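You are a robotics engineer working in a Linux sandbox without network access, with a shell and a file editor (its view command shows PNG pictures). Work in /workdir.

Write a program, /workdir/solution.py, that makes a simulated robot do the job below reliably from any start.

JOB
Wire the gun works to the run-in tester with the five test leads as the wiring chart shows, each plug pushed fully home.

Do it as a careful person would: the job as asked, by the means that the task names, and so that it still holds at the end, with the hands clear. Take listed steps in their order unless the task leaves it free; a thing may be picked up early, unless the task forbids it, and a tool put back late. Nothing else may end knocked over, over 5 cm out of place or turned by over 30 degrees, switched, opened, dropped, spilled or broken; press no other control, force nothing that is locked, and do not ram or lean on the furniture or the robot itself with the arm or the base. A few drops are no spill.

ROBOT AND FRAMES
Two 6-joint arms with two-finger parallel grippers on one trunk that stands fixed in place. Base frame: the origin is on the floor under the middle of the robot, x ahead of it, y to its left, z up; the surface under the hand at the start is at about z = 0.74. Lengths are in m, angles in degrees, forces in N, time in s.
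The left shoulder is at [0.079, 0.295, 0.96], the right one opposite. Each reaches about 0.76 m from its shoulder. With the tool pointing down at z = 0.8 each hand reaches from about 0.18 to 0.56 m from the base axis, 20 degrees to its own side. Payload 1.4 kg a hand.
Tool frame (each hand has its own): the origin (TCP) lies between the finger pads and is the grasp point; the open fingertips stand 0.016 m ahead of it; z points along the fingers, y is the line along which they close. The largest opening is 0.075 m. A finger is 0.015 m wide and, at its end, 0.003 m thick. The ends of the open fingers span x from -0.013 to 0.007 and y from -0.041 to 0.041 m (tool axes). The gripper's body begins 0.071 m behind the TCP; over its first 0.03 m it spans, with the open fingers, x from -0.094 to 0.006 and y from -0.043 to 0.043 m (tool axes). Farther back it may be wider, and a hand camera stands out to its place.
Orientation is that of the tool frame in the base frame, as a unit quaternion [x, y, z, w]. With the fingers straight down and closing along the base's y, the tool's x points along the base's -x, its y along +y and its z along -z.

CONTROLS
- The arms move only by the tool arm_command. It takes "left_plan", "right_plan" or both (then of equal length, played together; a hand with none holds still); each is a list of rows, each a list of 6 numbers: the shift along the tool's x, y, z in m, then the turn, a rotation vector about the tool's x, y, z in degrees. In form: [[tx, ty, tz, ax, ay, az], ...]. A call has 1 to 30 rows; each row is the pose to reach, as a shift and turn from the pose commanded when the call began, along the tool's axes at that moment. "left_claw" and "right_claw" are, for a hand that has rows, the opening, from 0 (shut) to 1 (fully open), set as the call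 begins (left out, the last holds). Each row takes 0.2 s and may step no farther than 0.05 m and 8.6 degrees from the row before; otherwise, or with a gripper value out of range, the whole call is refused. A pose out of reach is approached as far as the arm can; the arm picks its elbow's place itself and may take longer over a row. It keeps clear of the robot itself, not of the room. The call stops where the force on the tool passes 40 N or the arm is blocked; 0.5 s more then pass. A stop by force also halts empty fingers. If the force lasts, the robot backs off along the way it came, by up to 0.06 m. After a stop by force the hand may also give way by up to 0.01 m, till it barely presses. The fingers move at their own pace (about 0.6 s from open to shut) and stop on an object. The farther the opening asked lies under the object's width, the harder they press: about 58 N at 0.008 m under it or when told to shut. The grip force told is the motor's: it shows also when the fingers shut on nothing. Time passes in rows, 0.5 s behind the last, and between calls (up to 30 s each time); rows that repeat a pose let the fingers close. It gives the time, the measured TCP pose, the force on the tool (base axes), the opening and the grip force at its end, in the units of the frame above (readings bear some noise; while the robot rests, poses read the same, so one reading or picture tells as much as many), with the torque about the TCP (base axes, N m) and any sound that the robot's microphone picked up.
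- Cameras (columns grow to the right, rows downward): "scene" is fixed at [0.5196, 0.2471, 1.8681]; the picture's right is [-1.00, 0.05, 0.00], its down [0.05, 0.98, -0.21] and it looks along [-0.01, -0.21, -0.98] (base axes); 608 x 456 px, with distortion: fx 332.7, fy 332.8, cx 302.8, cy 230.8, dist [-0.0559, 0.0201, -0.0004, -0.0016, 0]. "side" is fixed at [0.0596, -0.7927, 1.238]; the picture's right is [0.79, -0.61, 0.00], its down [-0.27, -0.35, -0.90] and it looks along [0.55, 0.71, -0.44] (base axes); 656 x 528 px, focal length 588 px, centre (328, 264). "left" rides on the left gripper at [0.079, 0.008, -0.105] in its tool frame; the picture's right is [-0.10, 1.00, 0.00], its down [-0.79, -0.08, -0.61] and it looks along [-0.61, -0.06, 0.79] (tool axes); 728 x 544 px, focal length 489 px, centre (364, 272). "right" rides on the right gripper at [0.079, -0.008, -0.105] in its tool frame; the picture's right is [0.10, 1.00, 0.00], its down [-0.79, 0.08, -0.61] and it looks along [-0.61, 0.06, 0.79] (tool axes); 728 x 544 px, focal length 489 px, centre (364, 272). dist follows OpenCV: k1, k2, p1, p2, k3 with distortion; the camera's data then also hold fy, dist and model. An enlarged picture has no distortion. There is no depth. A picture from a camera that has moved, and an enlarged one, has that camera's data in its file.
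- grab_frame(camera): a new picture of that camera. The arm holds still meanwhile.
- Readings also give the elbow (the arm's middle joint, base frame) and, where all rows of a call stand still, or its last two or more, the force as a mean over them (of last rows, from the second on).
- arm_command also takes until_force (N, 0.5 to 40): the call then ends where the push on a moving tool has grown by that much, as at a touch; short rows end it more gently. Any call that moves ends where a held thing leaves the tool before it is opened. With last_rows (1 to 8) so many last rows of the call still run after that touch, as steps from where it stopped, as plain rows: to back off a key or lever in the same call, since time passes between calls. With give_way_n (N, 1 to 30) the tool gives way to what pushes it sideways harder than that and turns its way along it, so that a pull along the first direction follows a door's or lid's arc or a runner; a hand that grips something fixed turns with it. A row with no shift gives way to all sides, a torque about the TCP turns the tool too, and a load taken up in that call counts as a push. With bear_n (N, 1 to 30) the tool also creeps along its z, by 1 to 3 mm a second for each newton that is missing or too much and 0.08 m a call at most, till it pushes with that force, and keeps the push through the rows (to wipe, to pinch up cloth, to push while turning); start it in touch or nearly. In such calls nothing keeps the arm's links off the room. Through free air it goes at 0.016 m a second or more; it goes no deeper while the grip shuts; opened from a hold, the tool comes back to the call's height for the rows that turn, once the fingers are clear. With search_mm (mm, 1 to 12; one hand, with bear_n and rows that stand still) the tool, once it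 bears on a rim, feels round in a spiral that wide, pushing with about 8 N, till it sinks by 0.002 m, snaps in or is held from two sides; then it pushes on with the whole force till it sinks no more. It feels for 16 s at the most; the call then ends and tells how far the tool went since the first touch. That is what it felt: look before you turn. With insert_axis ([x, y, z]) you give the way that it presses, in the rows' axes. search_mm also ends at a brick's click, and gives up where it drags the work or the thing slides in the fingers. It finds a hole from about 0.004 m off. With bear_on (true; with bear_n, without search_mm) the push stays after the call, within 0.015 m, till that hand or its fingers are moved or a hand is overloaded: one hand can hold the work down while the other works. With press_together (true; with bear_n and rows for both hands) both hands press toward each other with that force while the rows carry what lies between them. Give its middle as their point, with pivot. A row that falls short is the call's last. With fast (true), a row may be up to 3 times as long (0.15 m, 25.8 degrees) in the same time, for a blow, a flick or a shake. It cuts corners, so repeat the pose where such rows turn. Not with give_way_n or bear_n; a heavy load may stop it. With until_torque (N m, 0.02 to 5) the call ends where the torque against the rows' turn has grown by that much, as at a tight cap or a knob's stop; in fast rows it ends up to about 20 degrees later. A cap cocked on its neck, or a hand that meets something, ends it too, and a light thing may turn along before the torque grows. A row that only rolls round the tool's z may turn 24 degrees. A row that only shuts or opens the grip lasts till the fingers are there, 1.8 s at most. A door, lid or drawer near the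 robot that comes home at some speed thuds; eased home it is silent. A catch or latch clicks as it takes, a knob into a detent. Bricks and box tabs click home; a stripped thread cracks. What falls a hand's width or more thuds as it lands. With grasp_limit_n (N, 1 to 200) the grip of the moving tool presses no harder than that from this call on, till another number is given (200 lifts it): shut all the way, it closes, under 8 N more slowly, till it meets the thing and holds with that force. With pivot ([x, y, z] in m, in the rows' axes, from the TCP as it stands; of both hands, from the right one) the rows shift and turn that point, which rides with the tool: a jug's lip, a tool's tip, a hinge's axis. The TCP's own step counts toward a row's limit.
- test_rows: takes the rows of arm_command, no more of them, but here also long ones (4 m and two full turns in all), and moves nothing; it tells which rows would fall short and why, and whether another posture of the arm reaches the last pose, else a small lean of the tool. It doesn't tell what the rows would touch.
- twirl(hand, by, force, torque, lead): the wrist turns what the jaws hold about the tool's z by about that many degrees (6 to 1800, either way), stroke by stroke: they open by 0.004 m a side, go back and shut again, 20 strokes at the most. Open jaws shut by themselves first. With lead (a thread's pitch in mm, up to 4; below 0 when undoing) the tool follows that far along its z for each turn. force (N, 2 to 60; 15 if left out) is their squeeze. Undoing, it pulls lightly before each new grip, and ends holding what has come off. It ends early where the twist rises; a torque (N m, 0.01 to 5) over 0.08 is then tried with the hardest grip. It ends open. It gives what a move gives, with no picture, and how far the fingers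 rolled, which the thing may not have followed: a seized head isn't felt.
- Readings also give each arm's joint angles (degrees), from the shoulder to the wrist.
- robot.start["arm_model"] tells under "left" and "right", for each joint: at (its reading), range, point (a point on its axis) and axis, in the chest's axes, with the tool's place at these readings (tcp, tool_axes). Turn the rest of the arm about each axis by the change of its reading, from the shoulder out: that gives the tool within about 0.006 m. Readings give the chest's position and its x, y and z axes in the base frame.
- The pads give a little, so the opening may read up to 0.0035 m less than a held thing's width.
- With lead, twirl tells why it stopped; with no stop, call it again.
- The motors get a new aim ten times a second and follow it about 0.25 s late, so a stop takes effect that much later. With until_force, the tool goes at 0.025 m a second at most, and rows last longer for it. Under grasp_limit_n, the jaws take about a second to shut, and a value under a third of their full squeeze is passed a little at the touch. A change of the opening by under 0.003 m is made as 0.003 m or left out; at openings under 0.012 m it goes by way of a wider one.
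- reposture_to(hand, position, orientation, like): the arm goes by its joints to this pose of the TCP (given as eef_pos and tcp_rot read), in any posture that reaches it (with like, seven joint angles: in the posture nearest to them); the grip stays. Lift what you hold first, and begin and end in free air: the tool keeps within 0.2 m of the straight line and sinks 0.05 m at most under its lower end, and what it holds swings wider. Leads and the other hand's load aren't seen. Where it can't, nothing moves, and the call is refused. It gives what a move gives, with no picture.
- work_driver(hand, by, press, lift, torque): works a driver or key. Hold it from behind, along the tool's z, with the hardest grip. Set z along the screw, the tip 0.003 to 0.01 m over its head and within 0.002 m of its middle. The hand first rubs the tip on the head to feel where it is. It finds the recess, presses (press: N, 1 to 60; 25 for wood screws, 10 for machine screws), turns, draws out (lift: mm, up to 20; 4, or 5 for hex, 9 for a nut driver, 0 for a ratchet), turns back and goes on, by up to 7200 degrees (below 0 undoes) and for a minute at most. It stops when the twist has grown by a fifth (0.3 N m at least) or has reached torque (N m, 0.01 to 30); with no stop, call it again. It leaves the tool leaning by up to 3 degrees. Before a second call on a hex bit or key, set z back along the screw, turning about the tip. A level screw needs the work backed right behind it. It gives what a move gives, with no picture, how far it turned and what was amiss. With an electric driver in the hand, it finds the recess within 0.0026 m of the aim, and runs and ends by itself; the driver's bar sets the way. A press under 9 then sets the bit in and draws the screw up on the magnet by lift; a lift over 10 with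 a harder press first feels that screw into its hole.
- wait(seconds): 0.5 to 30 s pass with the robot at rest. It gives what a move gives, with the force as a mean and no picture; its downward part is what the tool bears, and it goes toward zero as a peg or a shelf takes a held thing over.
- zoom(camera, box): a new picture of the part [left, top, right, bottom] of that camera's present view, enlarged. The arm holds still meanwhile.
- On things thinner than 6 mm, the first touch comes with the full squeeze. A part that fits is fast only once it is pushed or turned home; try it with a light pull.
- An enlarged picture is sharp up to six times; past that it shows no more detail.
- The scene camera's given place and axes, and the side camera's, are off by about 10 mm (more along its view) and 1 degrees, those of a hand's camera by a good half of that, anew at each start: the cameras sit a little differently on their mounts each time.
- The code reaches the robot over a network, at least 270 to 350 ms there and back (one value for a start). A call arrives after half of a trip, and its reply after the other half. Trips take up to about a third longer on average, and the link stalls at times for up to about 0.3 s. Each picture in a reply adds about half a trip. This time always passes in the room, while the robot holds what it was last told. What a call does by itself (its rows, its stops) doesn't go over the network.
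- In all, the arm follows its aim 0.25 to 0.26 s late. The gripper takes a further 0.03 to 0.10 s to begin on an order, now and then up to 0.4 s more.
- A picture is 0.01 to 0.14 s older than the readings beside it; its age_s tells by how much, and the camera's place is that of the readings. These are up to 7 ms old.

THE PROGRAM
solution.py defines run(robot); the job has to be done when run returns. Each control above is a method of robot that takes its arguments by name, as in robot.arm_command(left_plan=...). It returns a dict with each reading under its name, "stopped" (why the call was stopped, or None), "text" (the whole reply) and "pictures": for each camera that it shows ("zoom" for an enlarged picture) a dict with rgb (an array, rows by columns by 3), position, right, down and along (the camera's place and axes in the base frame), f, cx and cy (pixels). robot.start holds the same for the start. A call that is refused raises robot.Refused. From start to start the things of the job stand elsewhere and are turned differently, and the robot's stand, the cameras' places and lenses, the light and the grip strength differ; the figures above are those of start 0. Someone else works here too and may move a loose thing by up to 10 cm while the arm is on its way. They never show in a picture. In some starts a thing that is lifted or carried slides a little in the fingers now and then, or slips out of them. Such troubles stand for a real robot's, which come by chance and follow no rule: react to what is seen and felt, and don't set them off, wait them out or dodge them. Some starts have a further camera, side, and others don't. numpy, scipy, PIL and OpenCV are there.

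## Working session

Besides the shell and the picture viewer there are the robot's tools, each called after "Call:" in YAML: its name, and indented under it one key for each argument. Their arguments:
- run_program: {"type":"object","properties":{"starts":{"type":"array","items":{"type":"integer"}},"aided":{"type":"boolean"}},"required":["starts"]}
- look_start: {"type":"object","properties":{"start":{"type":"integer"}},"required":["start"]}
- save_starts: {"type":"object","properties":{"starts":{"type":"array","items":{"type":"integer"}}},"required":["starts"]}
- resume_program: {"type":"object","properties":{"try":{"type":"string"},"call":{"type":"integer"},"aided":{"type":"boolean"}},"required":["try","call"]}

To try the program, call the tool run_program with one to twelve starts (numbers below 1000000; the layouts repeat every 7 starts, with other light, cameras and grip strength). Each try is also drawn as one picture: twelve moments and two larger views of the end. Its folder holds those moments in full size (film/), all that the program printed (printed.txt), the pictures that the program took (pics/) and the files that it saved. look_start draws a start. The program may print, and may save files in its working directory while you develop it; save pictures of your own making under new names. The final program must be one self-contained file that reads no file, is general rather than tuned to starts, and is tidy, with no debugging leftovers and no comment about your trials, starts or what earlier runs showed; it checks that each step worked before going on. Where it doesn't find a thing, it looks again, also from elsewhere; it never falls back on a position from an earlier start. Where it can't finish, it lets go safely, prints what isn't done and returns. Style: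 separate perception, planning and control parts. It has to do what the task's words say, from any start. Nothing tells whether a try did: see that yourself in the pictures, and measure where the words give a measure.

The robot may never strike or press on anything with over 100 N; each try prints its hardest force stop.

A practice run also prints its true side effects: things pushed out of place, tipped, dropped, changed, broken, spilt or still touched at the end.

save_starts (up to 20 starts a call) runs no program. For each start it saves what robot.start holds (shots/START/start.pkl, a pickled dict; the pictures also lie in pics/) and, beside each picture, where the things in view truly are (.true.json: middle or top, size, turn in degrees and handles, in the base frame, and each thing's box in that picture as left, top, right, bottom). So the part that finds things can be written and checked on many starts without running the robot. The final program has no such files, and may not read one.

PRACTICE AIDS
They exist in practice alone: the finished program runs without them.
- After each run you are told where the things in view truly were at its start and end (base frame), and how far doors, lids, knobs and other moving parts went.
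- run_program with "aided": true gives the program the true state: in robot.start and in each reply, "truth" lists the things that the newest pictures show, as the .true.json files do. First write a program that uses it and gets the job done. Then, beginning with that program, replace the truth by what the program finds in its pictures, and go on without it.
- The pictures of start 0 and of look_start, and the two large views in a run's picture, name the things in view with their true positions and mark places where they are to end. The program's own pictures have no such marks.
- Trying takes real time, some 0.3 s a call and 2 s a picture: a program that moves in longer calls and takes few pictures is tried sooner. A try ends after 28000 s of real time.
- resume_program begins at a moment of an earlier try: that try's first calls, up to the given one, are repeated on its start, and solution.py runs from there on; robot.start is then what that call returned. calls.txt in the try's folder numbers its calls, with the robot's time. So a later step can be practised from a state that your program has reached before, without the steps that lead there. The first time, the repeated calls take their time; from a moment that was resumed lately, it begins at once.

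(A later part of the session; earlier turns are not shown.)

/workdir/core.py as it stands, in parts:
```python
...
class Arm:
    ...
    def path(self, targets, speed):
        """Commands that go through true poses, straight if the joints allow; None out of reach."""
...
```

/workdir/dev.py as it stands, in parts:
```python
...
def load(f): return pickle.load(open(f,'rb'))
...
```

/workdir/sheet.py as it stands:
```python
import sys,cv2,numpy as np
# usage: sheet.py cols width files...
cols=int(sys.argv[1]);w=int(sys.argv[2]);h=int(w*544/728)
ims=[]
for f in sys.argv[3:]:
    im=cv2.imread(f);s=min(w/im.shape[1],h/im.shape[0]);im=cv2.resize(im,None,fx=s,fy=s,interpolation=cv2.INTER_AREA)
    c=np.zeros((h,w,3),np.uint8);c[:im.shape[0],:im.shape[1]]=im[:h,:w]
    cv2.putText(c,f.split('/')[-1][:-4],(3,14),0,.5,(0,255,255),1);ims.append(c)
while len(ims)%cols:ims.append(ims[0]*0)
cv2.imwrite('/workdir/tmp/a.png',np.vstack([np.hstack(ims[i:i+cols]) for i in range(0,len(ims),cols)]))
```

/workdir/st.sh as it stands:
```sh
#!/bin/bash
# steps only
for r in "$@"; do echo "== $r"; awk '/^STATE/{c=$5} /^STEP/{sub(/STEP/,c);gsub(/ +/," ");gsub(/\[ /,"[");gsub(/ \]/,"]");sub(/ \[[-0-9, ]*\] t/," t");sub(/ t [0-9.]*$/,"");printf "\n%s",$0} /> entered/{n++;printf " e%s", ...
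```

View /workdir/tmp/a.png

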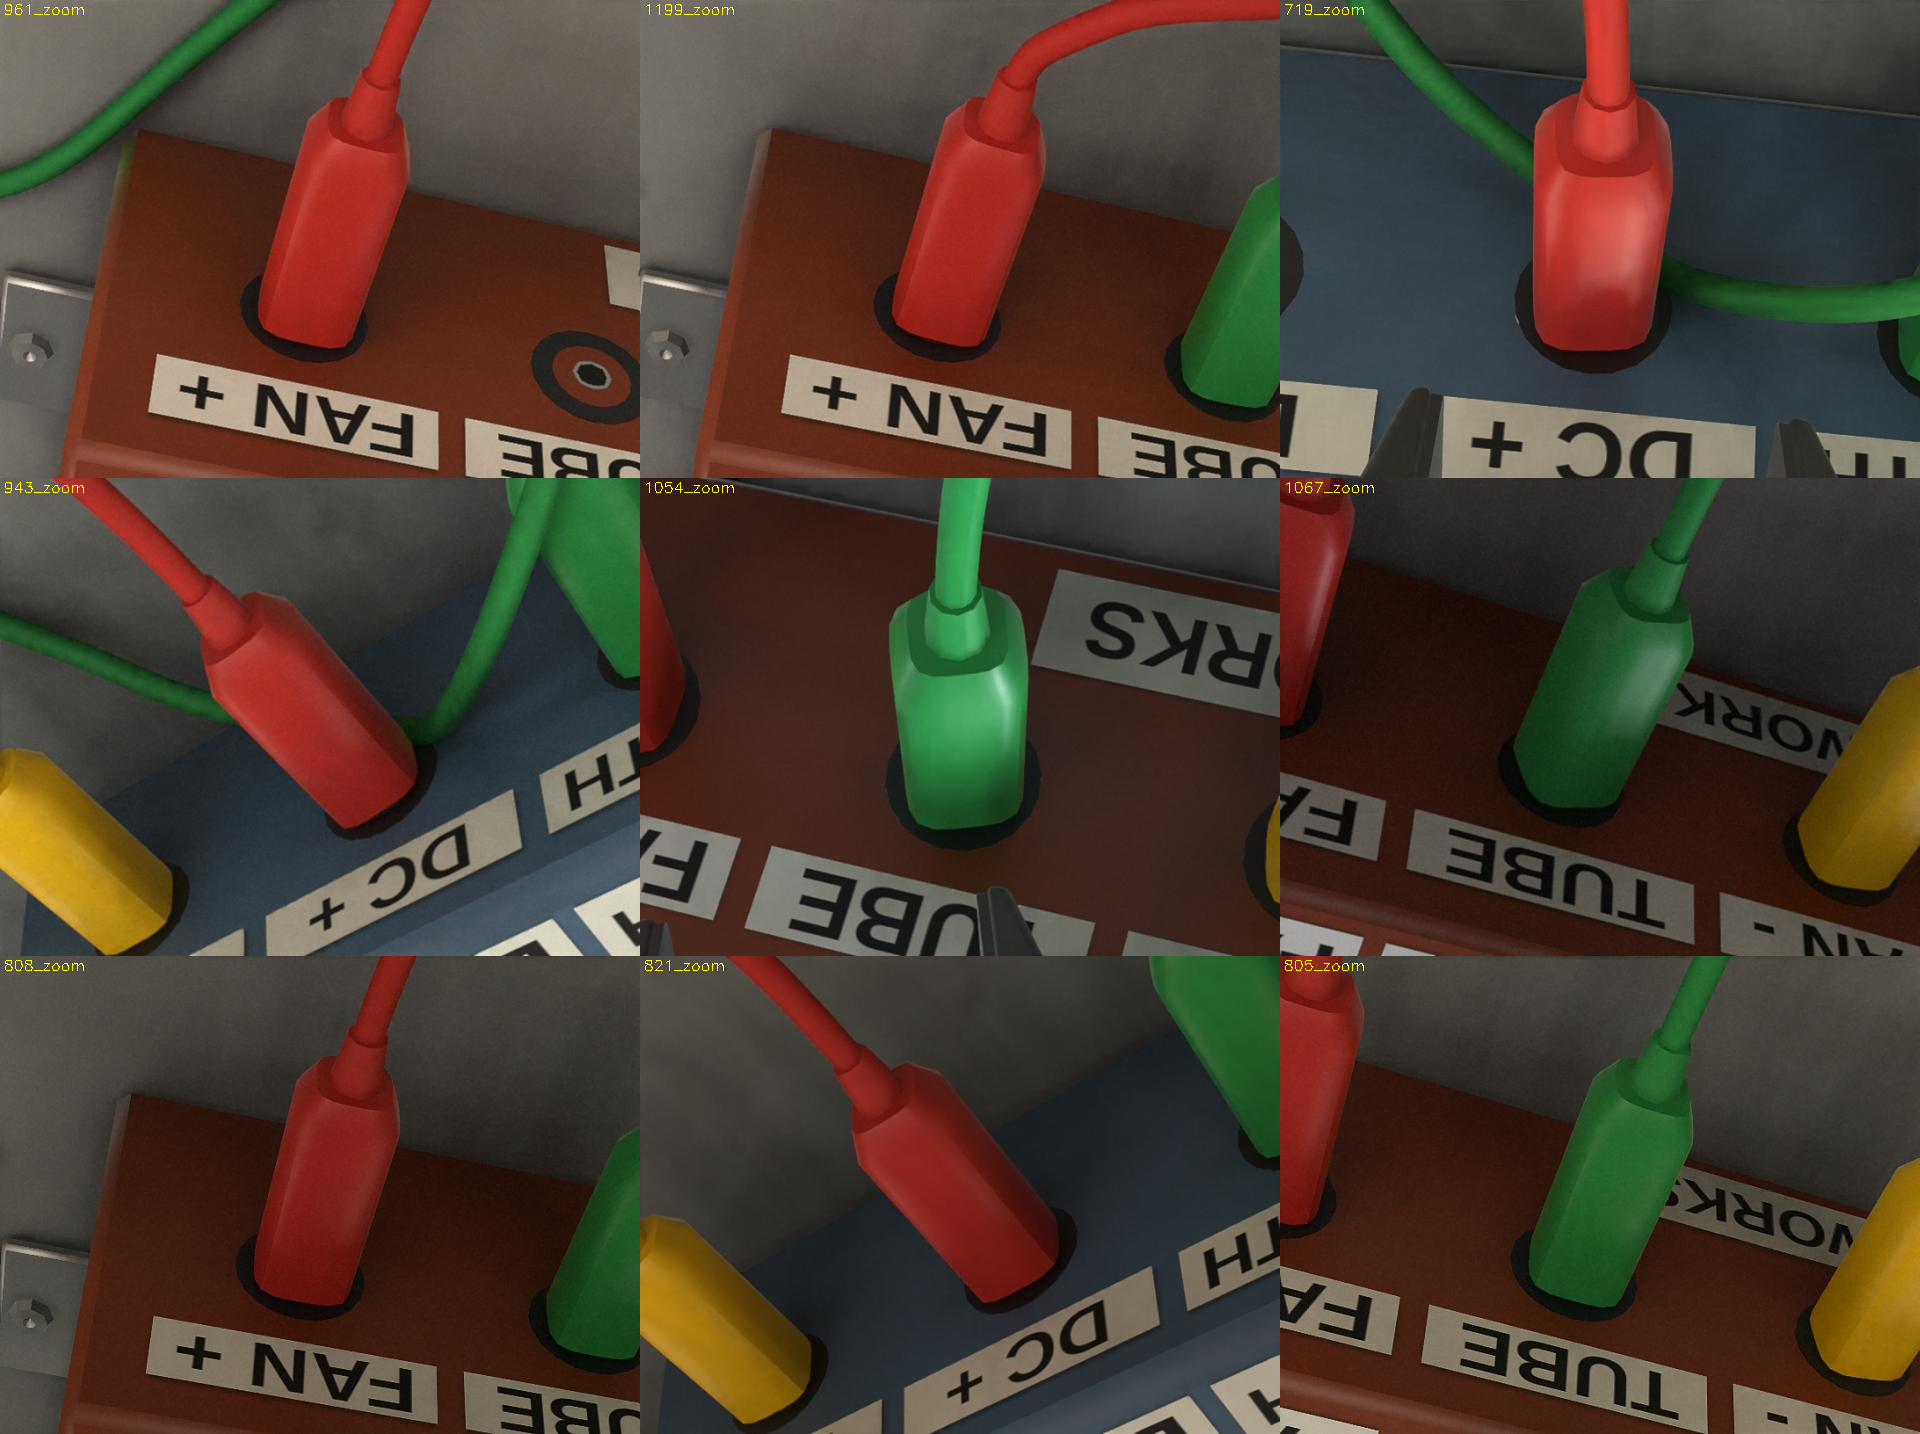

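```bash
cd /workdir; cat t_gap.py | head -40; R=runs/050_start173; ls $R/pics | wc -l; ls $R/film; ls $R/pics | sort -n | tail -4; grep -c . $R/calls.txt
```

```text
from t_caught import *
from collections import defaultdict
D=defaultdict(list)
for cache in sys.argv[1:]:
    for f,bal,k,c,S in pickle.load(open(cache,'rb')):
        if '172' in cache and (k,c)!=('tester','red') or '155' in cache and (k,c)!=('tester','blue'): continue
        z=pic(f);v=View(z,reported_camera(z),bal);g=plug_gap(v,c,S)
        D[cache[-3-4:-4],k[0],c].append('-' if g is None else f'{g*1000:.1f}')
last=None
for key,L in D.items():
    print('\n'+key[0] if key[0]!=last else '',f'{key[1]}{key[2][:2]}:'+','.join(L),end='');last=key[0]
1020
00_0s.png
01_50s.png
02_109s.png
03_214s.png
04_341s.png
05_525s.png
06_769s.png
07_946s.png
08_1181s.png
09_1534s.png
10_1889s.png
11_2287s.png
1339_left.json
1339_left.png
1340_zoom.json
1340_zoom.png
1277
```

View /workdir/runs/050_start173/film.png

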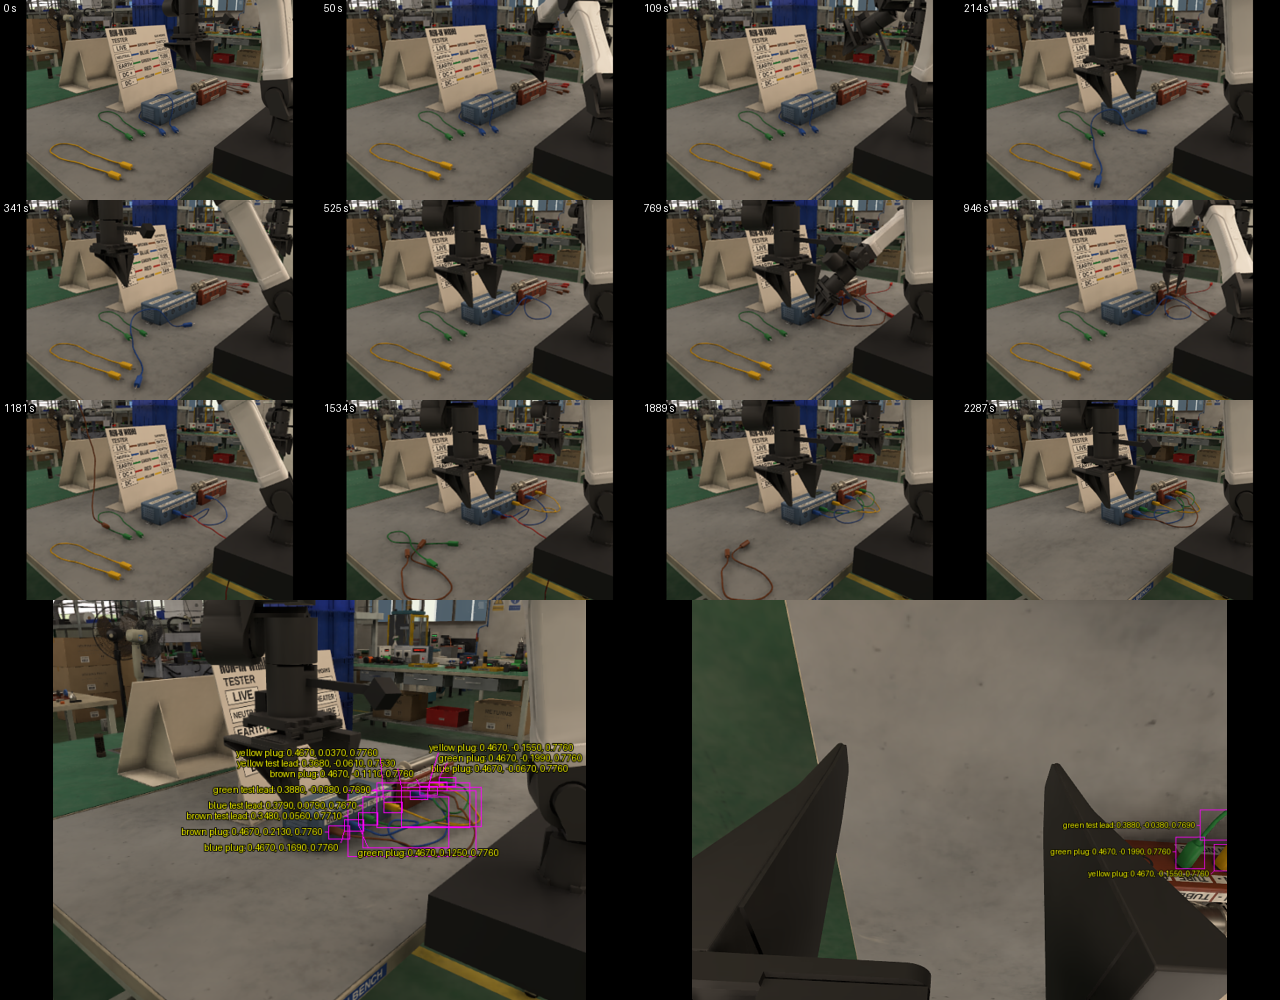

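```bash
cd /workdir; R=runs/050_start173; python - <<'E'
import glob,json,os
R='runs/050_start173'
fs=sorted(glob.glob(R+'/pics/*.json'),key=lambda f:int(os.path.basename(f).split('_')[0]))
d=json.load(open(fs[200]));print(d.keys())
out=[]
for f in fs:
    n=int(os.path.basename(f).split('_')[0])
    if 280<n<720 and 'zoom' not in f:
        d=json.load(open(f));out.append(f"{n}{os.path.basename(f).split('_')[1][0]}({d['position'][0]:.2f},{d['position'][1]:.2f},{d['position'][2]:.2f})")
print(' '.join(out))
E
sed -n '300p;400p;500p;600p;650p;700p' $R/calls.txt; python sheet.py 3 640 $R/film/05* $R/film/06* $R/film/07* $R/film/08* $R/film/09*
```

```text
dict_keys(['position', 'right', 'down', 'along', 'f', 'cx', 'cy', 'age_s'])
288l(0.29,-0.07,0.85) 290l(0.29,-0.07,0.84) 309l(0.30,-0.08,0.89) 312l(0.21,0.42,1.05) 314l(0.30,0.48,1.07) 316l(0.37,0.40,1.05) 318l(0.31,0.16,1.07) 320l(0.23,0.10,1.05) 323r(0.20,-0.43,1.06) 326r(0.29,-0.49,1.08) 328r(0.35,-0.42,1.06) 330r(0.30,-0.18,1.08) 332r(0.23,-0.11,1.06) 335r(0.34,-0.29,0.91) 349r(0.29,-0.21,1.00) 351r(0.20,-0.43,1.06) 353r(0.29,-0.49,1.08) 355r(0.35,-0.42,1.06) 357r(0.30,-0.18,1.08) 359r(0.23,-0.11,1.06) 362l(0.34,-0.07,0.86) 376l(0.19,0.01,1.00) 379r(0.38,-0.18,0.86) 390r(0.29,-0.12,0.84) 392r(0.30,-0.12,0.84) 399r(0.33,-0.12,0.83) 404r(0.31,-0.12,0.88) 407r(0.20,-0.43,1.06) 409r(0.29,-0.49,1.07) 411r(0.35,-0.42,1.05) 413r(0.31,-0.18,1.08) 415r(0.23,-0.11,1.06) 417r(0.31,-0.35,0.91) 432r(0.24,-0.18,1.00) 434r(0.39,-0.23,0.86) 444r(0.29,0.18,0.83) 446r(0.30,0.17,0.83) 458l(0.31,0.25,0.95) 461l(0.29,0.18,0.92) 464l(0.32,0.32,0.92) 467l(0.21,0.42,1.05) 469l(0.31,0.48,1.07) 472l(0.37,0.40,1.05) 474l(0.30,0.16,1.07) 476l(0.22,0.10,1.05) 479r(0.31,-0.23,0.86) 483r(0.20,-0.43,1.06) 485r(0.29,-0.49,1.08) 487r(0.36,-0.42,1.05)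 489r(0.31,-0.18,1.08) 491r(0.23,-0.11,1.06) 493r(0.29,-0.21,0.86) 506r(0.20,-0.43,1.06) 508r(0.29,-0.49,1.07) 510r(0.35,-0.42,1.05) 512r(0.31,-0.18,1.07) 514r(0.23,-0.11,1.06) 517l(0.42,-0.05,0.92) 534l(0.27,0.09,1.00) 536l(0.21,0.43,1.05) 538l(0.31,0.48,1.07) 540l(0.37,0.40,1.05) 542l(0.31,0.16,1.07) 544l(0.22,0.10,1.05) 546l(0.37,0.11,0.92) 551l(0.21,0.42,1.05) 553l(0.31,0.48,1.07) 555l(0.37,0.40,1.05) 557l(0.31,0.15,1.07) 559l(0.22,0.10,1.05) 561l(0.37,0.11,0.91) 565l(0.21,0.42,1.05) 567l(0.31,0.48,1.07) 569l(0.38,0.40,1.05) 571l(0.31,0.15,1.07) 573l(0.22,0.10,1.05) 576r(0.20,-0.43,1.06) 578r(0.29,-0.50,1.08) 581r(0.35,-0.42,1.06) 583r(0.30,-0.18,1.08) 585r(0.23,-0.11,1.06) 588l(0.39,0.11,0.88) 601l(0.21,0.43,1.05) 603l(0.31,0.48,1.08) 605l(0.37,0.40,1.05) 608l(0.31,0.15,1.07) 610l(0.22,0.10,1.05) 612l(0.21,0.19,0.91) 625l(0.29,0.08,1.00) 627l(0.21,0.42,1.05) 629l(0.31,0.48,1.07) 631l(0.37,0.40,1.05) 633l(0.31,0.15,1.07) 635l(0.22,0.10,1.05) 639r(0.20,-0.43,1.06) 641r(0.29,-0.49,1.07) 643r(0.35,-0.42,1.06) 645r(0.31,-0.18,1.08) 647r(0.23,-0.12,1.06) 650l(0.30,-0.12,0.88) 672l(0.21,0.43,1.05) 674l(0.30,0.48,1.07) 676l(0.37,0.40,1.05) 678l(0.31,0.16,1.07) 680l(0.22,0.10,1.05) 683r(0.20,-0.43,1.06) 685r(0.29,-0.50,1.08) 687r(0.35,-0.42,1.06) 689r(0.31,-0.18,1.08) 691r(0.23,-0.11,1.06) 695l(0.28,0.50,0.91) 709l(0.27,0.28,1.00) 711l(0.40,0.39,0.87)
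300 576.2 s arm_command
400 770.5 s arm_command
500 952.5 s grab_frame
600 1138.6 s arm_command
650 1280.6 s arm_command
700 1365.7 s arm_command
```

View /workdir/tmp/a.png

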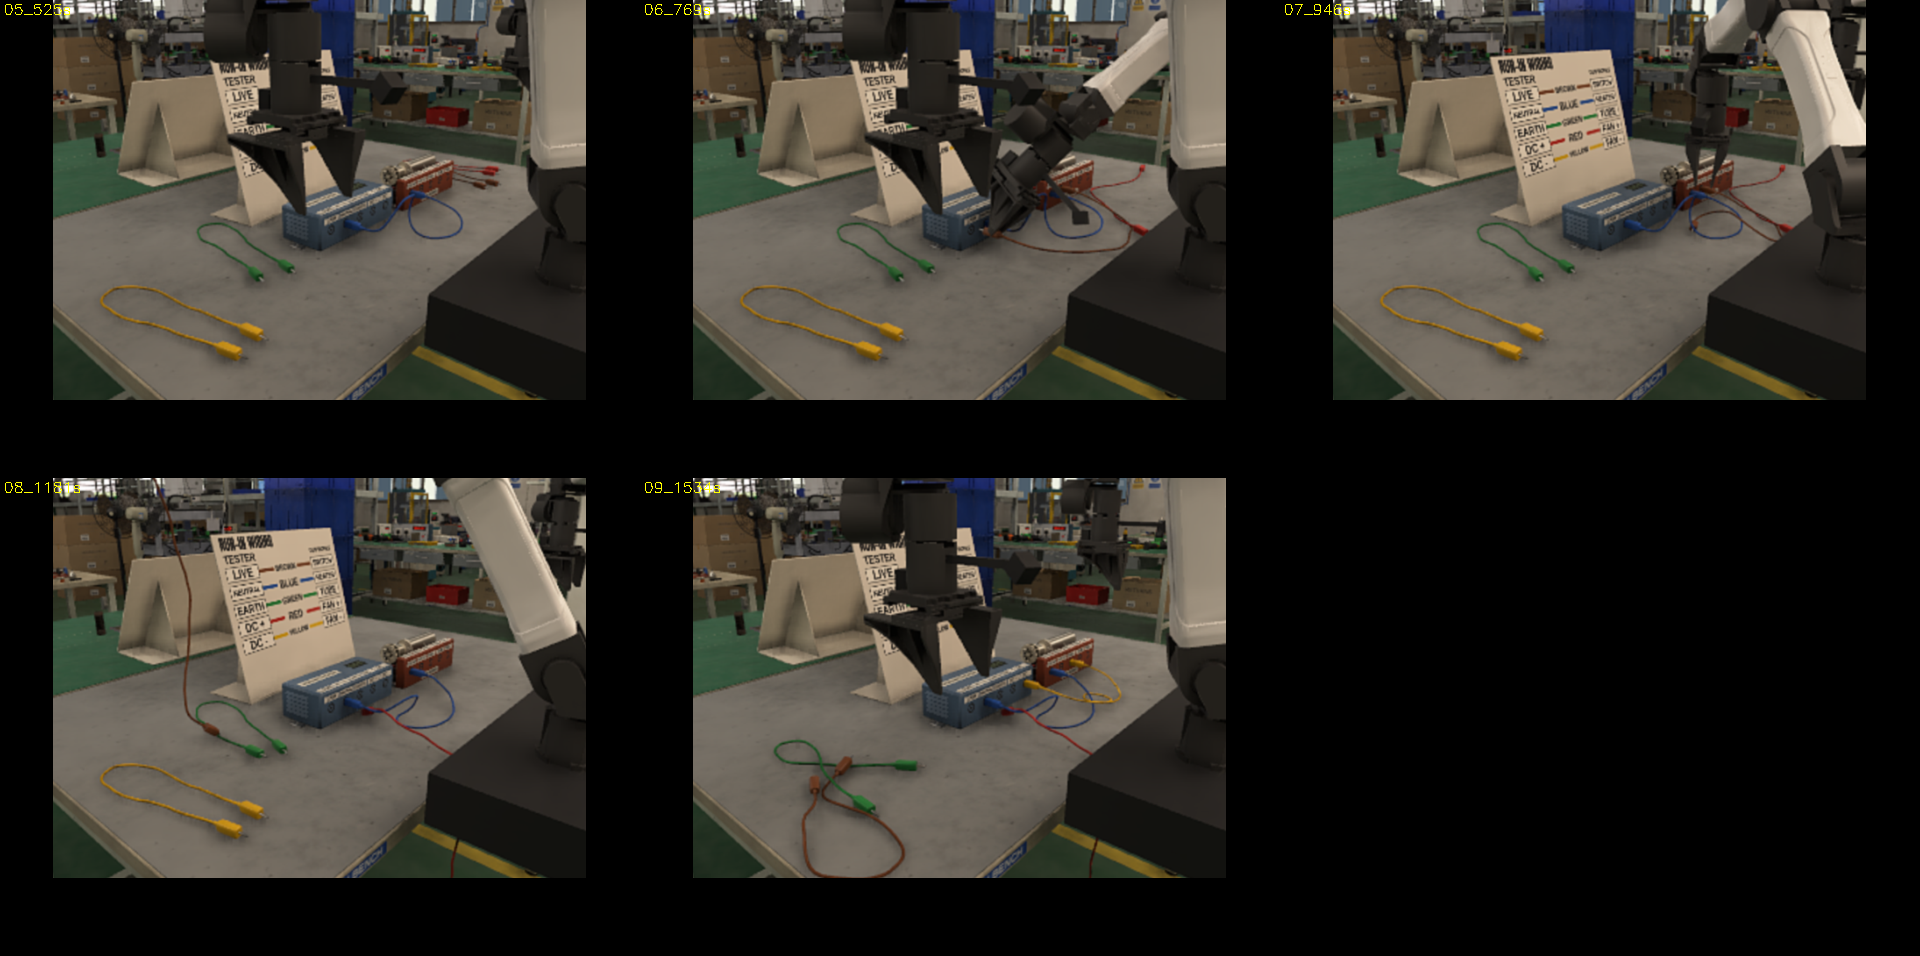

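```bash
cd /workdir; ./st.sh 040_start137 040_start144 040_start138 040_start145; ls runs/040_start144/map*; python sheet.py 3 640 $(ls runs/040_start144/map* | sed -n '6,14p')
```

```text
== 040_start137

80 drag blue L [.36 .27] 153 r12 -> [.41 .04]
106 drag blue L [.29 .33] 143 r3 -> [.37 0.1]
131 drag blue L [.36 .10] -124 r3 -> [.39 -.04]
156 drag blue L [.39 -.04] -117 r12 -> [.33 -.14]
181 IN blue L [.33 -.14] -113 tester P8 e11.3 P15! g1.1
228 pull blue R [.42 .04] 154 f-8 -> [.32 .04]
252 IN blue L [.36 -.01] -90 gun P8 e11.1 P15! g1.2
301 drag brown R [.39 -.29] -168 r22 -> [.35 -.08]
327 drag brown L [.35 -.07] 120 r22 -> [.29 0.]
345 IN brown R [.28 .00] 118 gun P8 e11.4 P15! g1.4
386 drag brown R [.22 -.38] -124 r3 -> [.29 -.02]
403 IN brown R [.29 -.01] 113 tester P8 e10.9 P15! g0.6
462 drag green L [.40 .43] 158 r3 -> [.41 .56]
477 IN green L [.40 .55] 120 tester P8 e10.9 P15! g1.3
517 drag green L [.32 .40] 134 r3 -> [.53 .38]
532 IN green L [.53 .38] 45 gun P8 e11.8 P15! g0.6
591 drag red R [.41 -.45] -169 r3 -> [.35 -.14]
606 IN red R [.35 -.13] 100 gun P8 e12.5 P15! g0.9
642 drag red R [.41 -.52] -130 r3 -> [.35 -.12]
660 IN red R [.36 -.12] 81 tester P8 e10.8 P15 P18! g0.8
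716 drag yellow L [.47 .52] 143 r3 -> [.51 0.3]
741 drag yellow L [.49 .56] 142 f3 -> [.43 .28]
766 drag yellow L [.41 .28] 160 r22 -> [.47 .48]
781 IN yellow L [.47 .48] 98 tester P8 e11.6 P15! g0.6
828 pull yellow L [.35 .24] -170 r12 -> [.26 .32]
852 IN yellow L [.36 .25] -7 gun P8 e12. P15! g0.7 g0. g0.2 g0.3 g-0.4 g0. g-0.8 g-0. g0.3 g0.3 g0.1
END []
== 040_start144

80 drag blue L [.36 .27] 152 r3 -> [.41 .04]
108 drag blue L [.29 .33] 143 r3 -> [.35 .08]
123 IN blue L [.34 .08] -117 tester P8 e11.3 P15! g1.3
163 IN blue L [.41 .04] -80 gun P8 e10.8 P15! g1.1
214 drag brown R [.39 -.29] -168 r22 -> [.35 -.08]
241 drag brown L [.34 -.08] 121 r12 -> [.29 0.]
259 IN brown R [.27 -.00] 120 gun P8 e11.3 P15! g1.3
296 drag brown R [.22 -.38] -124 r3 -> [.29 -.02]
313 IN brown R [.29 -.01] 114 tester P8 e11.8 P15! g0.5
360 drag green L [.39 .39] 158 r12 -> [.41 0.]
386 drag green L [.41 .00] -89 f3 -> [.33 -.12]
401 IN green L [.33 -.11] -85 tester P8 e11.3 P15! g1.2
437 IN green L [.36 .44] 75 gun P8 e10.8 P15! g0.9
484 drag red R [.41 -.45] -169 r3 -> [.39 -.26]
509 drag red R [.36 -.25] 138 r3 -> [.29 -.06]
524 IN red R [.28 -.05] 113 gun P8 e13.5 P15! g1.5
565 IN red R [.40 -.56] -93 tester P8 e11.6 P15! g1.
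616 drag yellow L [.47 .53] 143 r3 -> [.51 0.3]
641 drag yellow L [.49 .56] 143 f3 -> [.43 .28]
667 drag yellow L [.40 .27] 169 r22 -> [.47 .48]
682 IN yellow L [.46 .47] 101 tester P8 e9.9 P15! g0.6
737 pull yellow L [.36 .25] 176 r12 -> [.28 .34]
760 IN yellow L [.35 .27] -11 gun P8 e9.8 P15! g1.1 g0. g0.1 g0.3 g-0.3 g0. g-0.7 g-0.1 g0.1 g0.4 g0.1
END []
== 040_start138

97 drag blue L [.40 .30] 155 r22 -> [.27 0.5]
134 drag blue L [.34 .24] -167 r12 -> [.31 .54]
171 IN blue L [.26 .49] 131 tester P8 e11.9 P15! g1.2
214 drag blue L [.31 .40] 137 r3 -> [.39 0.]
230 IN blue L [.39 .02] -64 gun P8 e11.1 P15! g0.7
290 drag brown R [.40 -.29] 163 r3 -> [.37 -.06]
305 IN brown R [.37 -.07] 102 gun P8 e10.9 P15! g0.5
341 drag brown R [.37 -.34] 146 r3 -> [.35 0.]
356 IN brown R [.36 -.03] 102 tester P8 e10.6 P15! g0.1
403 pull red R [.46 -.27] 71 r3 -> [.54 -.28]
437 pull red R [.51 -.27] 107 r-8 -> [.52 -.28] < red lead gone.>
463 pull red R [.52 -.29] 72 r-8 -> [.56 -.32]
487 drag red L [.28 -.09] 160 r3 -> [.37 .08]
505 IN red R [.36 .08] 68 tester P8 e11.1 P15! g0.3
542 IN red R [.40 -.38] -77 gun P8 e13.9 P15! g0.7
589 drag green L [.43 .35] 172 r3 -> [.27 .14]
606 IN green L [.26 .14] -115 tester P8 e10.9 P15 P18 P21! g-0.2
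645 drag green L [.37 .49] 157 r3 -> [.27 .16]
660 IN green L [.27 .15] -102 gun P8 e10.9 P15! g0.8
707 drag yellow L [.32 .54] -167 r3 -> [.53 .34]
723 IN yellow L [.52 .33] -82 tester P8 e9.5 P15! g0.6
760 IN yellow L [.31 .39] 83 gun P8 e12.9 P15! g1.2 g0. g-0.2 g0.4 g0.2 g0.3 g-0.9 g-0.1 g-1.4 P15 P18 P21 P25 g-1.7 P15 P18 P21 P25 g-1.5 g0.2 g-0.1 g0. g0.2 g0.4 g0. g0.2 g-1. g0.1 g-1.5 P15 P18 P21 P25 g0.2 g0.3 g0.
END []
== 040_start145

80 drag blue L [.40 .30] 155 r22 -> [.27 .56]
117 drag blue L [.34 .24] -159 r3 -> [.27 .48]
154 IN blue L [.25 .47] 128 tester P8! P15! g0.
190 IN blue L [.28 .53] 103 gun P8 e10.8 P15! g-0.1
237 drag brown R [.40 -.29] 165 r3 -> [.39 -.12]
262 drag brown R [.38 -.34] 151 r3 -> [.35 -0.1]
287 drag brown R [.34 -.11] 123 r3 -> [.27 -.04] < brown plug is not properly between the fingers.>
306 drag brown L [.34 -.11] 121 r22 -> [.27 -.04] < brown plug is not properly between the fingers.>
328 drag brown L [.36 -.14] 129 r22 -> [.37 .08]
346 IN brown R [.30 -.08] 97 gun P8 e13.8 P15! g1.2
383 drag brown L [.34 .02] 106 r3 -> [.35 .12]
411 drag brown L [.33 .02] 105 r3 -> [.29 .16]
428 IN brown R [.29 .12] 103 tester P8 e14.1 P15! g1.
476 drag red R [.35 -.13] 125 r3 -> [.27 -.06]
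493 IN red R [.27 -.05] 118 gun P8 e12.6 P15! g0.9
529 IN red R [.43 -.54] -89 tester P8 e11.9 P15! g0.8
577 drag green L [.40 .34] 175 r3 -> [.31 0.1]
592 IN green L [.31 .10] -111 tester P8! P15! g0.4
626 drag green L [.36 .49] 154 r3 -> [.31 0.1]
641 IN green L [.31 .10] -104 gun P8 e9.9 P15! g0.2
688 drag yellow L [.33 .50] -167 r3 -> [.31 .14]
704 IN yellow L [.30 .14] -106 tester P8 e10.5 P15! g-0.3
740 IN yellow L [.32 .53] 85 gun P8 e11.1 P15! g0.4 g0. g0.1 g-0.1 g0.2 g-0. g-0.7 g0. g0.2 g0.2 g0.1
END []
runs/040_start144/map0080drag.png
runs/040_start144/map0108drag.png
runs/040_start144/map0123plug.png
runs/040_start144/map0163plug.png
runs/040_start144/map0214drag.png
runs/040_start144/map0241drag.png
runs/040_start144/map0259plug.png
runs/040_start144/map0296drag.png
runs/040_start144/map0313plug.png
runs/040_start144/map0360drag.png
runs/040_start144/map0386drag.png
runs/040_start144/map0401plug.png
runs/040_start144/map0437plug.png
runs/040_start144/map0484drag.png
runs/040_start144/map0509drag.png
runs/040_start144/map0524plug.png
runs/040_start144/map0565plug.png
runs/040_start144/map0616drag.png
runs/040_start144/map0641drag.png
runs/040_start144/map0667drag.png
runs/040_start144/map0682plug.png
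runs/040_start144/map0737pull.png
runs/040_start144/map0760plug.png
```

View /workdir/tmp/a.png

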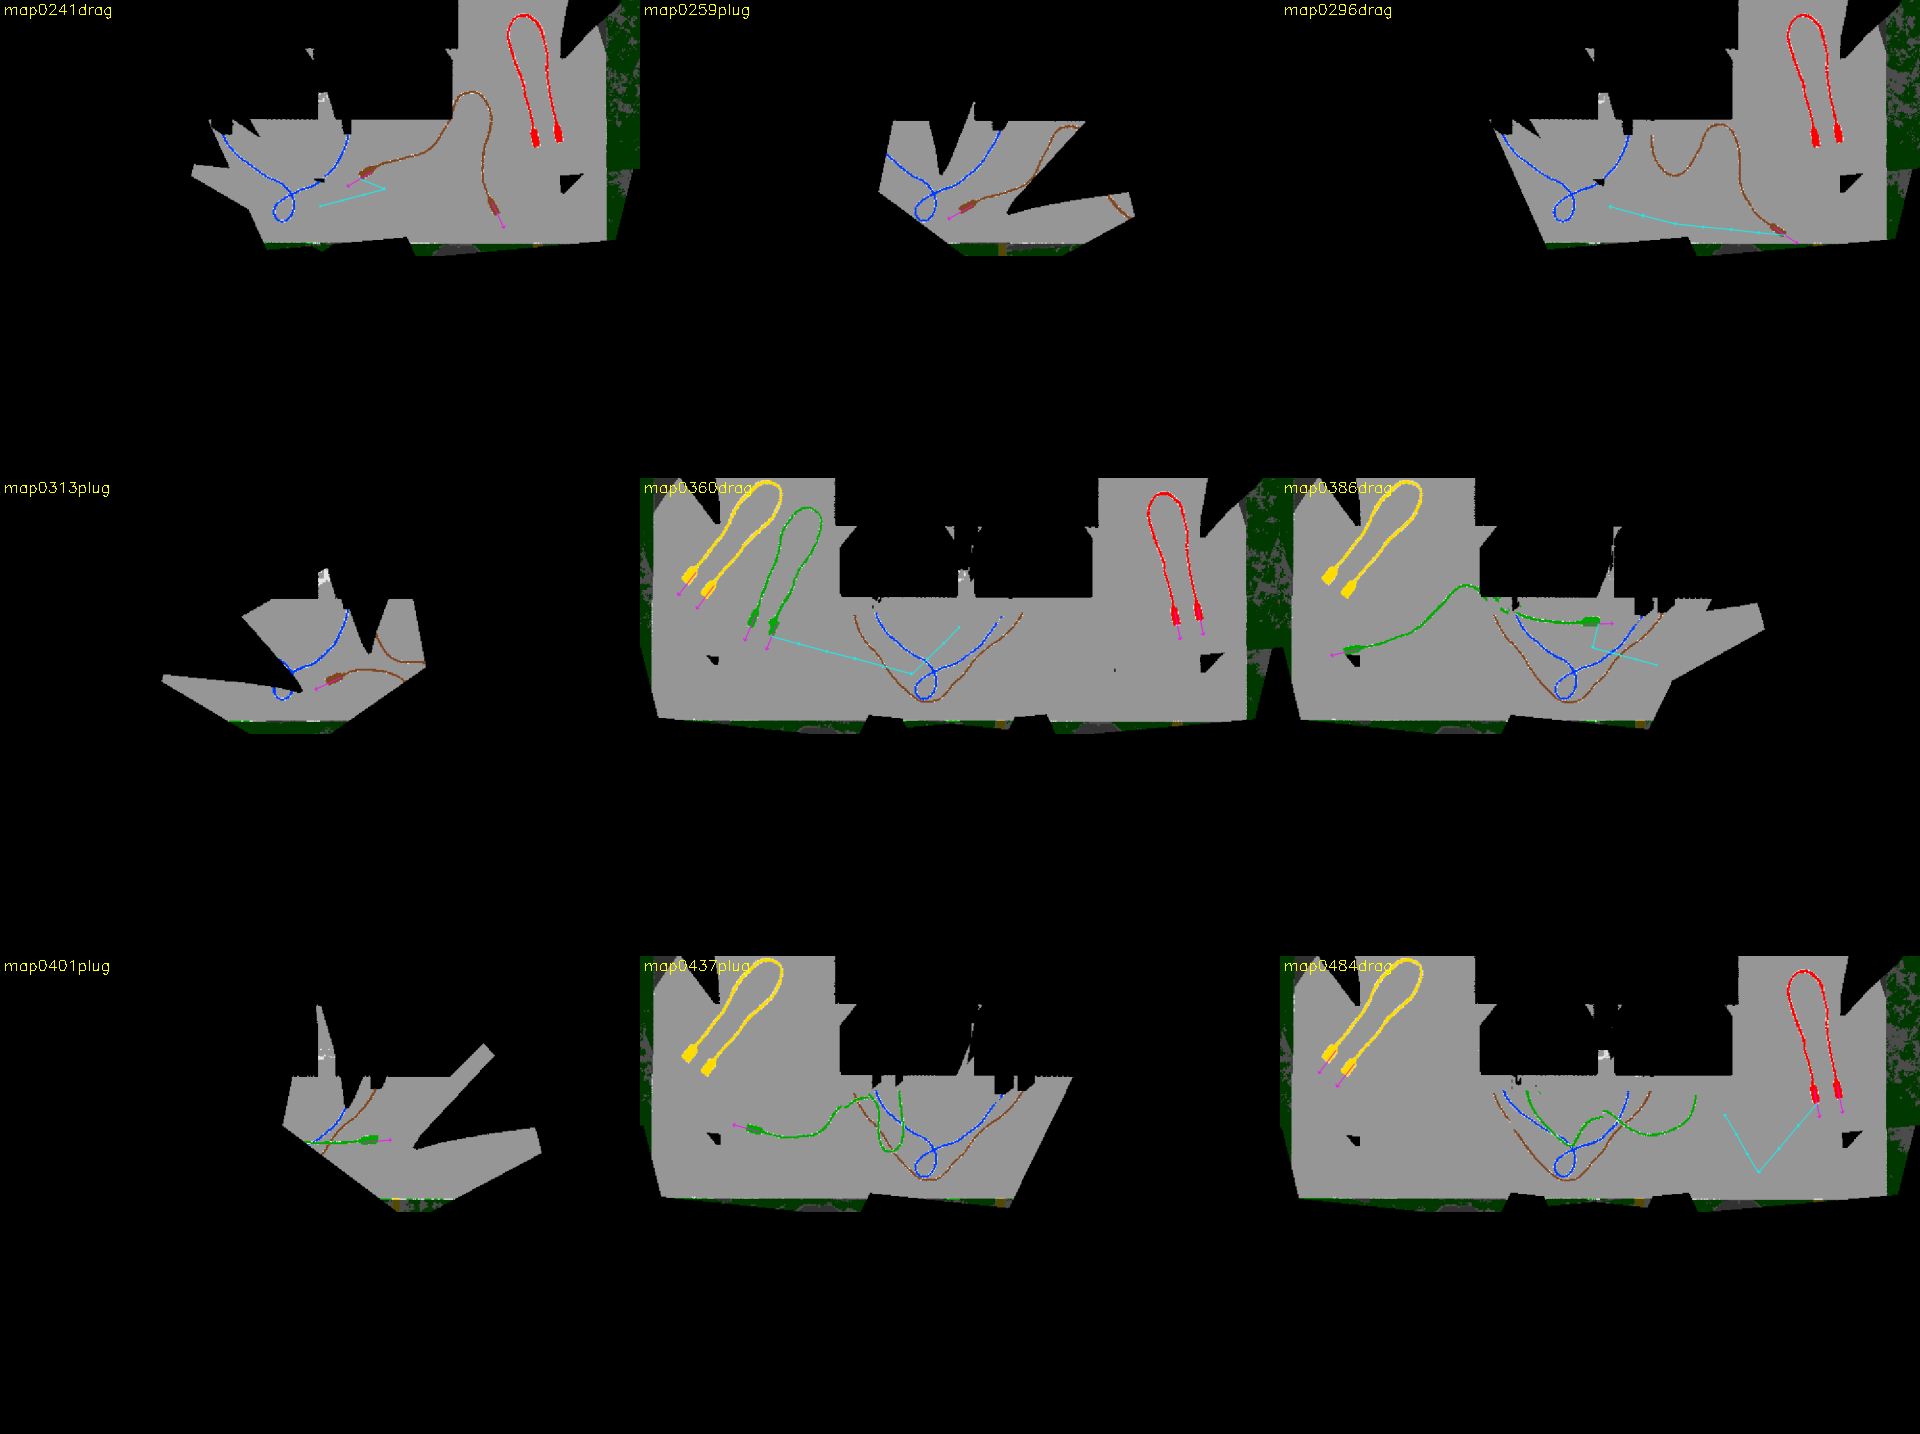

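```bash
cd /workdir; for s in 137 138 139 140 141 142 143 144 145 146 147 148; do echo "-- $s layout $((s%7))"; ./st.sh 040_start$s | grep -E "^[0-9]+ " | awk '{c=$3; if(!(c in first)){ if($2=="IN"){first[c]=1; print prev[c] " || " $0} else prev[c]=prev[c] " " $2 ">" $(NF-1) $NF} }' | cut -c1-150; done; grep -n "LEAD_LENGTH =" src/*.py
```

```text
-- 137 layout 4
 drag>[.41.04] drag>[.370.1] drag>[.39-.04] drag>[.33-.14] || 181 IN blue L [.33 -.14] -113 tester P8 e11.3 P15! g1.1
 drag>[.35-.08] drag>[.290.] || 345 IN brown R [.28 .00] 118 gun P8 e11.4 P15! g1.4
 drag>[.41.56] || 477 IN green L [.40 .55] 120 tester P8 e10.9 P15! g1.3
 drag>[.35-.14] || 606 IN red R [.35 -.13] 100 gun P8 e12.5 P15! g0.9
 drag>[.510.3] drag>[.43.28] drag>[.47.48] || 781 IN yellow L [.47 .48] 98 tester P8 e11.6 P15! g0.6
-- 138 layout 5
 drag>[.270.5] drag>[.31.54] || 171 IN blue L [.26 .49] 131 tester P8 e11.9 P15! g1.2
 drag>[.37-.06] || 305 IN brown R [.37 -.07] 102 gun P8 e10.9 P15! g0.5
 pull>[.54-.28] pull>leadgone.> pull>[.56-.32] drag>[.37.08] || 505 IN red R [.36 .08] 68 tester P8 e11.1 P15! g0.3
 drag>[.27.14] || 606 IN green L [.26 .14] -115 tester P8 e10.9 P15 P18 P21! g-0.2
 drag>[.53.34] || 723 IN yellow L [.52 .33] -82 tester P8 e9.5 P15! g0.6
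-- 139 layout 6
 drag>[.39-.04] || 108 IN blue R [.25 .14] 158 tester P8 e10.8 P15! g1.3
 drag>[.39-.54] drag>[.29-.04] || 295 IN red R [.28 -.04] 120 gun P8 e10.9 P15! g0.7
 drag>[.33.08] || 394 IN green L [.33 .07] -107 tester P8 e11.1 P15! g0.3
 drag>[.39-.54] drag>[.43-.32] || 557 IN brown R [.42 -.31] 91 gun P8 e11.5 P15! g1.1
 drag>[.33.14] || 693 IN yellow L [.32 .14] -112 tester P8 e10.8 P15! g0.6
-- 140 layout 0
 drag>[.39.06] || 100 IN blue L [.39 .07] -96 tester P8 e11.3 P15! g1.3
 drag>[.37-.08] || 217 IN brown R [.37 -.09] 102 gun P8! P15! g1.1
 drag>[.39-.18] drag>[.27-.06] || 362 IN red R [.27 -.06] 103 gun P8 e10.7 P15! g1.2
 pull>[.54.42] drag>[.43.56] || 544 IN green L [.42 .56] 122 tester P8 e10.9 P15 P18! g1.2
 drag>[.33.08] drag>[.39-.02] drag>[.31-.14] drag>[.39-.02] || 772 IN yellow L [.37 -.03] -61 tester P8 e11.8 P15! g0.9
-- 141 layout 1
 drag>[.29.52] || 117 IN blue L [.29 .51] 113 tester P8 e11.2 P15! g1.3
 drag>[.41-.14] drag>[.29-.04] || 427 IN brown R [.29 -.04] 99 gun P8 e11.7 P15! g0.5
 drag>[.41-0.2] drag>[.31-.08] || 570 IN red R [.30 -.08] 102 gun P8 e11.7 P15! g1.1
 drag>[.43.28] drag>[.55.32] || 774 IN yellow L [.53 .31] -71 tester P8! P15! g0.8
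 drag>heldback.> drag>thefingers.> drag>[.51.56] drag>[.310.2] drag>[.33.06] || 972 IN green L [.32 .06] -105 tester P8 e10.2 P15! g1.3
-- 142 layout 2
 drag>[.39-0.1] || 95 IN brown R [.39 -.12] 79 gun P8 e12.3 P15! g0.8
 drag>[.29.04] || 212 IN blue L [.29 .04] -118 tester P8! P15! g0.6
 pull>[.56-.42] pull>leadgone.> pull>[.56-0.4] drag>[.37.04] || 447 IN red R [.36 .03] 71 tester P8 e11.4 P15! g-0.3
 drag>[.29.08] || 550 IN yellow L [.28 .08] -112 tester P8 e10.8 P15! g1.
 pull>[.48.56] pull>[.28.32] pull>[.28.34] drag>[.27.06] || 793 IN green L [.27 .07] -82 tester P8 e14.4 P15! g0.2
-- 143 layout 3
 drag>[.39-.06] || 101 IN brown R [.39 -.06] 95 gun P8 e11.5 P15! g0.
 drag>[.39.02] || 225 IN blue L [.38 .02] -94 tester P8 e10.9 P15! g1.5
 drag>[.37.06] drag>[.39-.02] || 372 IN green L [.39 -.01] -83 tester P8 e12.3 P15! g1.3
 drag>[.31-0.2] || 491 IN red R [.30 -.20] 106 gun P8 e14.1 P15! g0.9
 drag>[.29.18] drag>[.330.] || 614 IN yellow L [.33 .00] -96 tester P8 e10.7 P15! g0.1
-- 144 layout 4
 drag>[.41.04] drag>[.35.08] || 123 IN blue L [.34 .08] -117 tester P8 e11.3 P15! g1.3
 drag>[.35-.08] drag>[.290.] || 259 IN brown R [.27 -.00] 120 gun P8 e11.3 P15! g1.3
 drag>[.410.] drag>[.33-.12] || 401 IN green L [.33 -.11] -85 tester P8 e11.3 P15! g1.2
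 drag>[.39-.26] drag>[.29-.06] || 524 IN red R [.28 -.05] 113 gun P8 e13.5 P15! g1.5
 drag>[.510.3] drag>[.43.28] drag>[.47.48] || 682 IN yellow L [.46 .47] 101 tester P8 e9.9 P15! g0.6
-- 145 layout 5
 drag>[.27.56] drag>[.27.48] || 154 IN blue L [.25 .47] 128 tester P8! P15! g0.
 drag>[.39-.12] drag>[.35-0.1] drag>thefingers.> drag>thefingers.> drag>[.37.08] || 346 IN brown R [.30 -.08] 97 gun P8 e13.8 P15! g1.2
 drag>[.27-.06] || 493 IN red R [.27 -.05] 118 gun P8 e12.6 P15! g0.9
 drag>[.310.1] || 592 IN green L [.31 .10] -111 tester P8! P15! g0.4
 drag>[.31.14] || 704 IN yellow L [.30 .14] -106 tester P8 e10.5 P15! g-0.3
-- 146 layout 6
 drag>[.29.52] || 123 IN blue L [.29 .51] 115 tester P8 e11.5 P15! g1.1
 drag>[.39-.54] drag>[.35-.08] || 290 IN red R [.34 -.08] 110 gun P8 e12.3 P15! g1.2
 drag>[.39-.54] drag>[.37-.14] || 438 IN brown R [.37 -.14] 95 gun P8 e11.8 P15! g1.4
 drag>[.33.12] || 593 IN green L [.32 .12] -123 tester P8 e12.1 P15! g1.6
 drag>[.33.14] || 722 IN yellow L [.32 .13] -113 tester P8 e12.3 P15! g1.4
-- 147 layout 0
 drag>[.39.06] || 98 IN blue L [.39 .07] -96 tester P8 e10.9 P15! g1.5
 drag>[.37-.08] || 211 IN brown R [.37 -.08] 102 gun P8 e10.7 P15! g0.6
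 drag>[.39.04] drag>[.35.06] drag>[.39-.02] drag>[.31-.14] || 414 IN green L [.31 -.14] -125 tester P8 e12.6 P15! g1.2
 drag>[.35-.14] || 532 IN red R [.34 -.14] 119 gun P8 e11.7 P15! g0.7
 drag>[.33.06] || 647 IN yellow L [.32 .06] -108 tester P8 e12.9 P15! g0.8
-- 148 layout 1
 drag>[.29.48] || 121 IN blue L [.28 .48] 117 tester P8 e11.7 P15! g1.5 <LATER no plug of the blue lead can be taken.> P0 P0!
 drag>[.41-.06] || 224 IN brown R [.41 -.06] 89 gun P8 e11.5 P15! g1.
 drag>[.41-0.2] drag>[.31-.08] || 381 IN red R [.30 -.08] 98 gun P8 e11.9 P15! g0.7
 drag>[.41.28] || 601 IN yellow L [.41 .28] -83 tester P8 e12.4 P15! g1.
 drag>heldback.> drag>heldback.> drag>thefingers.> drag>heldback.> pull>leadgone.> drag>heldback.> pull>[0.4.54] pull>leadgone.> pull>[0.5.44] drag>[.
src/c_plugs.py:15:LEAD_LENGTH = 0.53
```

```bash
cd /workdir; export OMP_NUM_THREADS=1; cat lastview.py; python lastview.py 'runs/050_start*' 0.467 0.125
```

```text
import sys,json,glob,os,numpy as np
pt=np.array(list(map(float,sys.argv[2:4]))+[0.776])
for run in sorted(glob.glob(sys.argv[1]),key=lambda r:(int(r.split('start')[1])%7,r)):
    best=None
    for f in sorted(glob.glob(run+'/pics/*t.json'),key=lambda f:int(os.path.basename(f).split('_')[0])):
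        d=json.load(open(f));r=pt-np.array(d['position']);z=r@d['along']
        u=d['cx']+d['f']*(r@d['right'])/z;v=d['cy']+d['f']*(r@d['down'])/z
        if z>0 and abs(u-364)<40 and abs(v-150)<40: best=f
    if best:
        import cv2
        n=run.split('start')[1];cv2.imwrite(f'tmp/L{int(n)%7}_{n}.png',cv2.imread(best[:-5]+'.png')[:330,100:640]);print(f'tmp/L{int(n)%7}_{n}.png',end=' ')
tmp/L0_175.png tmp/L0_182.png tmp/L1_176.png tmp/L1_183.png tmp/L2_177.png tmp/L3_178.png tmp/L4_179.png tmp/L4_186.png tmp/L5_173.png tmp/L5_180.png tmp/L6_174.png tmp/L6_181.png 
```

```bash
cd /workdir; python sheet.py 4 480 tmp/L0_175.png tmp/L0_182.png tmp/L1_176.png tmp/L1_183.png tmp/L2_177.png tmp/L3_178.png tmp/L4_179.png tmp/L4_186.png tmp/L5_173.png tmp/L5_180.png tmp/L6_174.png tmp/L6_181.png; sed -n 1,60p t_caught.py
```

```text
from t_chart import *
from dev import WIRING
nominal={'tester':pose([0.481,0.125,0.776]),'gun works':pose([0.481,-0.155,0.776])}
def closeups(run):
    cache='tmp/cu_'+os.path.basename(run)+'.pkl'
    if os.path.exists(cache): return pickle.load(open(cache,'rb'))
    bal,S0,_=gather(run);out=[];last={('left' if 'left' in f else 'right',k):P for k in S0 for f,P in S0[k][::-1]}
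    fs=sorted(glob.glob(run+'/pics/*.json'),key=lambda f:int(os.path.basename(f).split('_')[0]))
    for a,b in zip(fs,fs[1:]):
        if 'zoom' in b and ('left' in a or 'right' in a):
            A,B=json.load(open(a)),json.load(open(b))
            if np.linalg.norm(np.subtract(A['position'],B['position']))>0.002 or not 3.5<B['f']/A['f']<3.8: continue
            h='left' if 'left' in a else 'right';p=pic(a[:-5]+'.png');v=View(p,reported_camera(p),bal[h])
            k=min(nominal,key=lambda k:np.linalg.norm(v.project(nominal[k][:3,3])-[364,150]))
            g=last.get((h,k),nominal[k]);fits=[]
            for y,z in sorted(product(np.arange(-.018,.019,.0045),repeat=2),key=lambda o:np.hypot(*o)):
                fits.append(fit_panel(v,k,g@pose([0,y,z]),0.01,0.05))
                if fits[-1][1]>150: break
            P,n=max(fits,key=lambda f:f[1])
            if n<90: continue
            last[h,k]=P
            z=pic(b[:-5]+'.png');zv=View(z,reported_camera(z),bal[h])
            S={c:P@pose(SOCKET_OFFSETS[WIRING[c][k]]*Y) for c in WIRING}
            c=min(S,key=lambda c:np.linalg.norm(zv.project(PLUG_MIDDLE,S[c])-[364,272]))
            if np.linalg.norm(zv.project(PLUG_MIDDLE,S[c])-[364,272])<90: out.append((b[:-5]+'.png',bal[h],k,c,S[c]))
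    pickle.dump(out,open(cache,'wb'));return out
if __name__=='__main__':
    for r in sys.argv[1:]: print(r,len(closeups(r)),flush=True)
```

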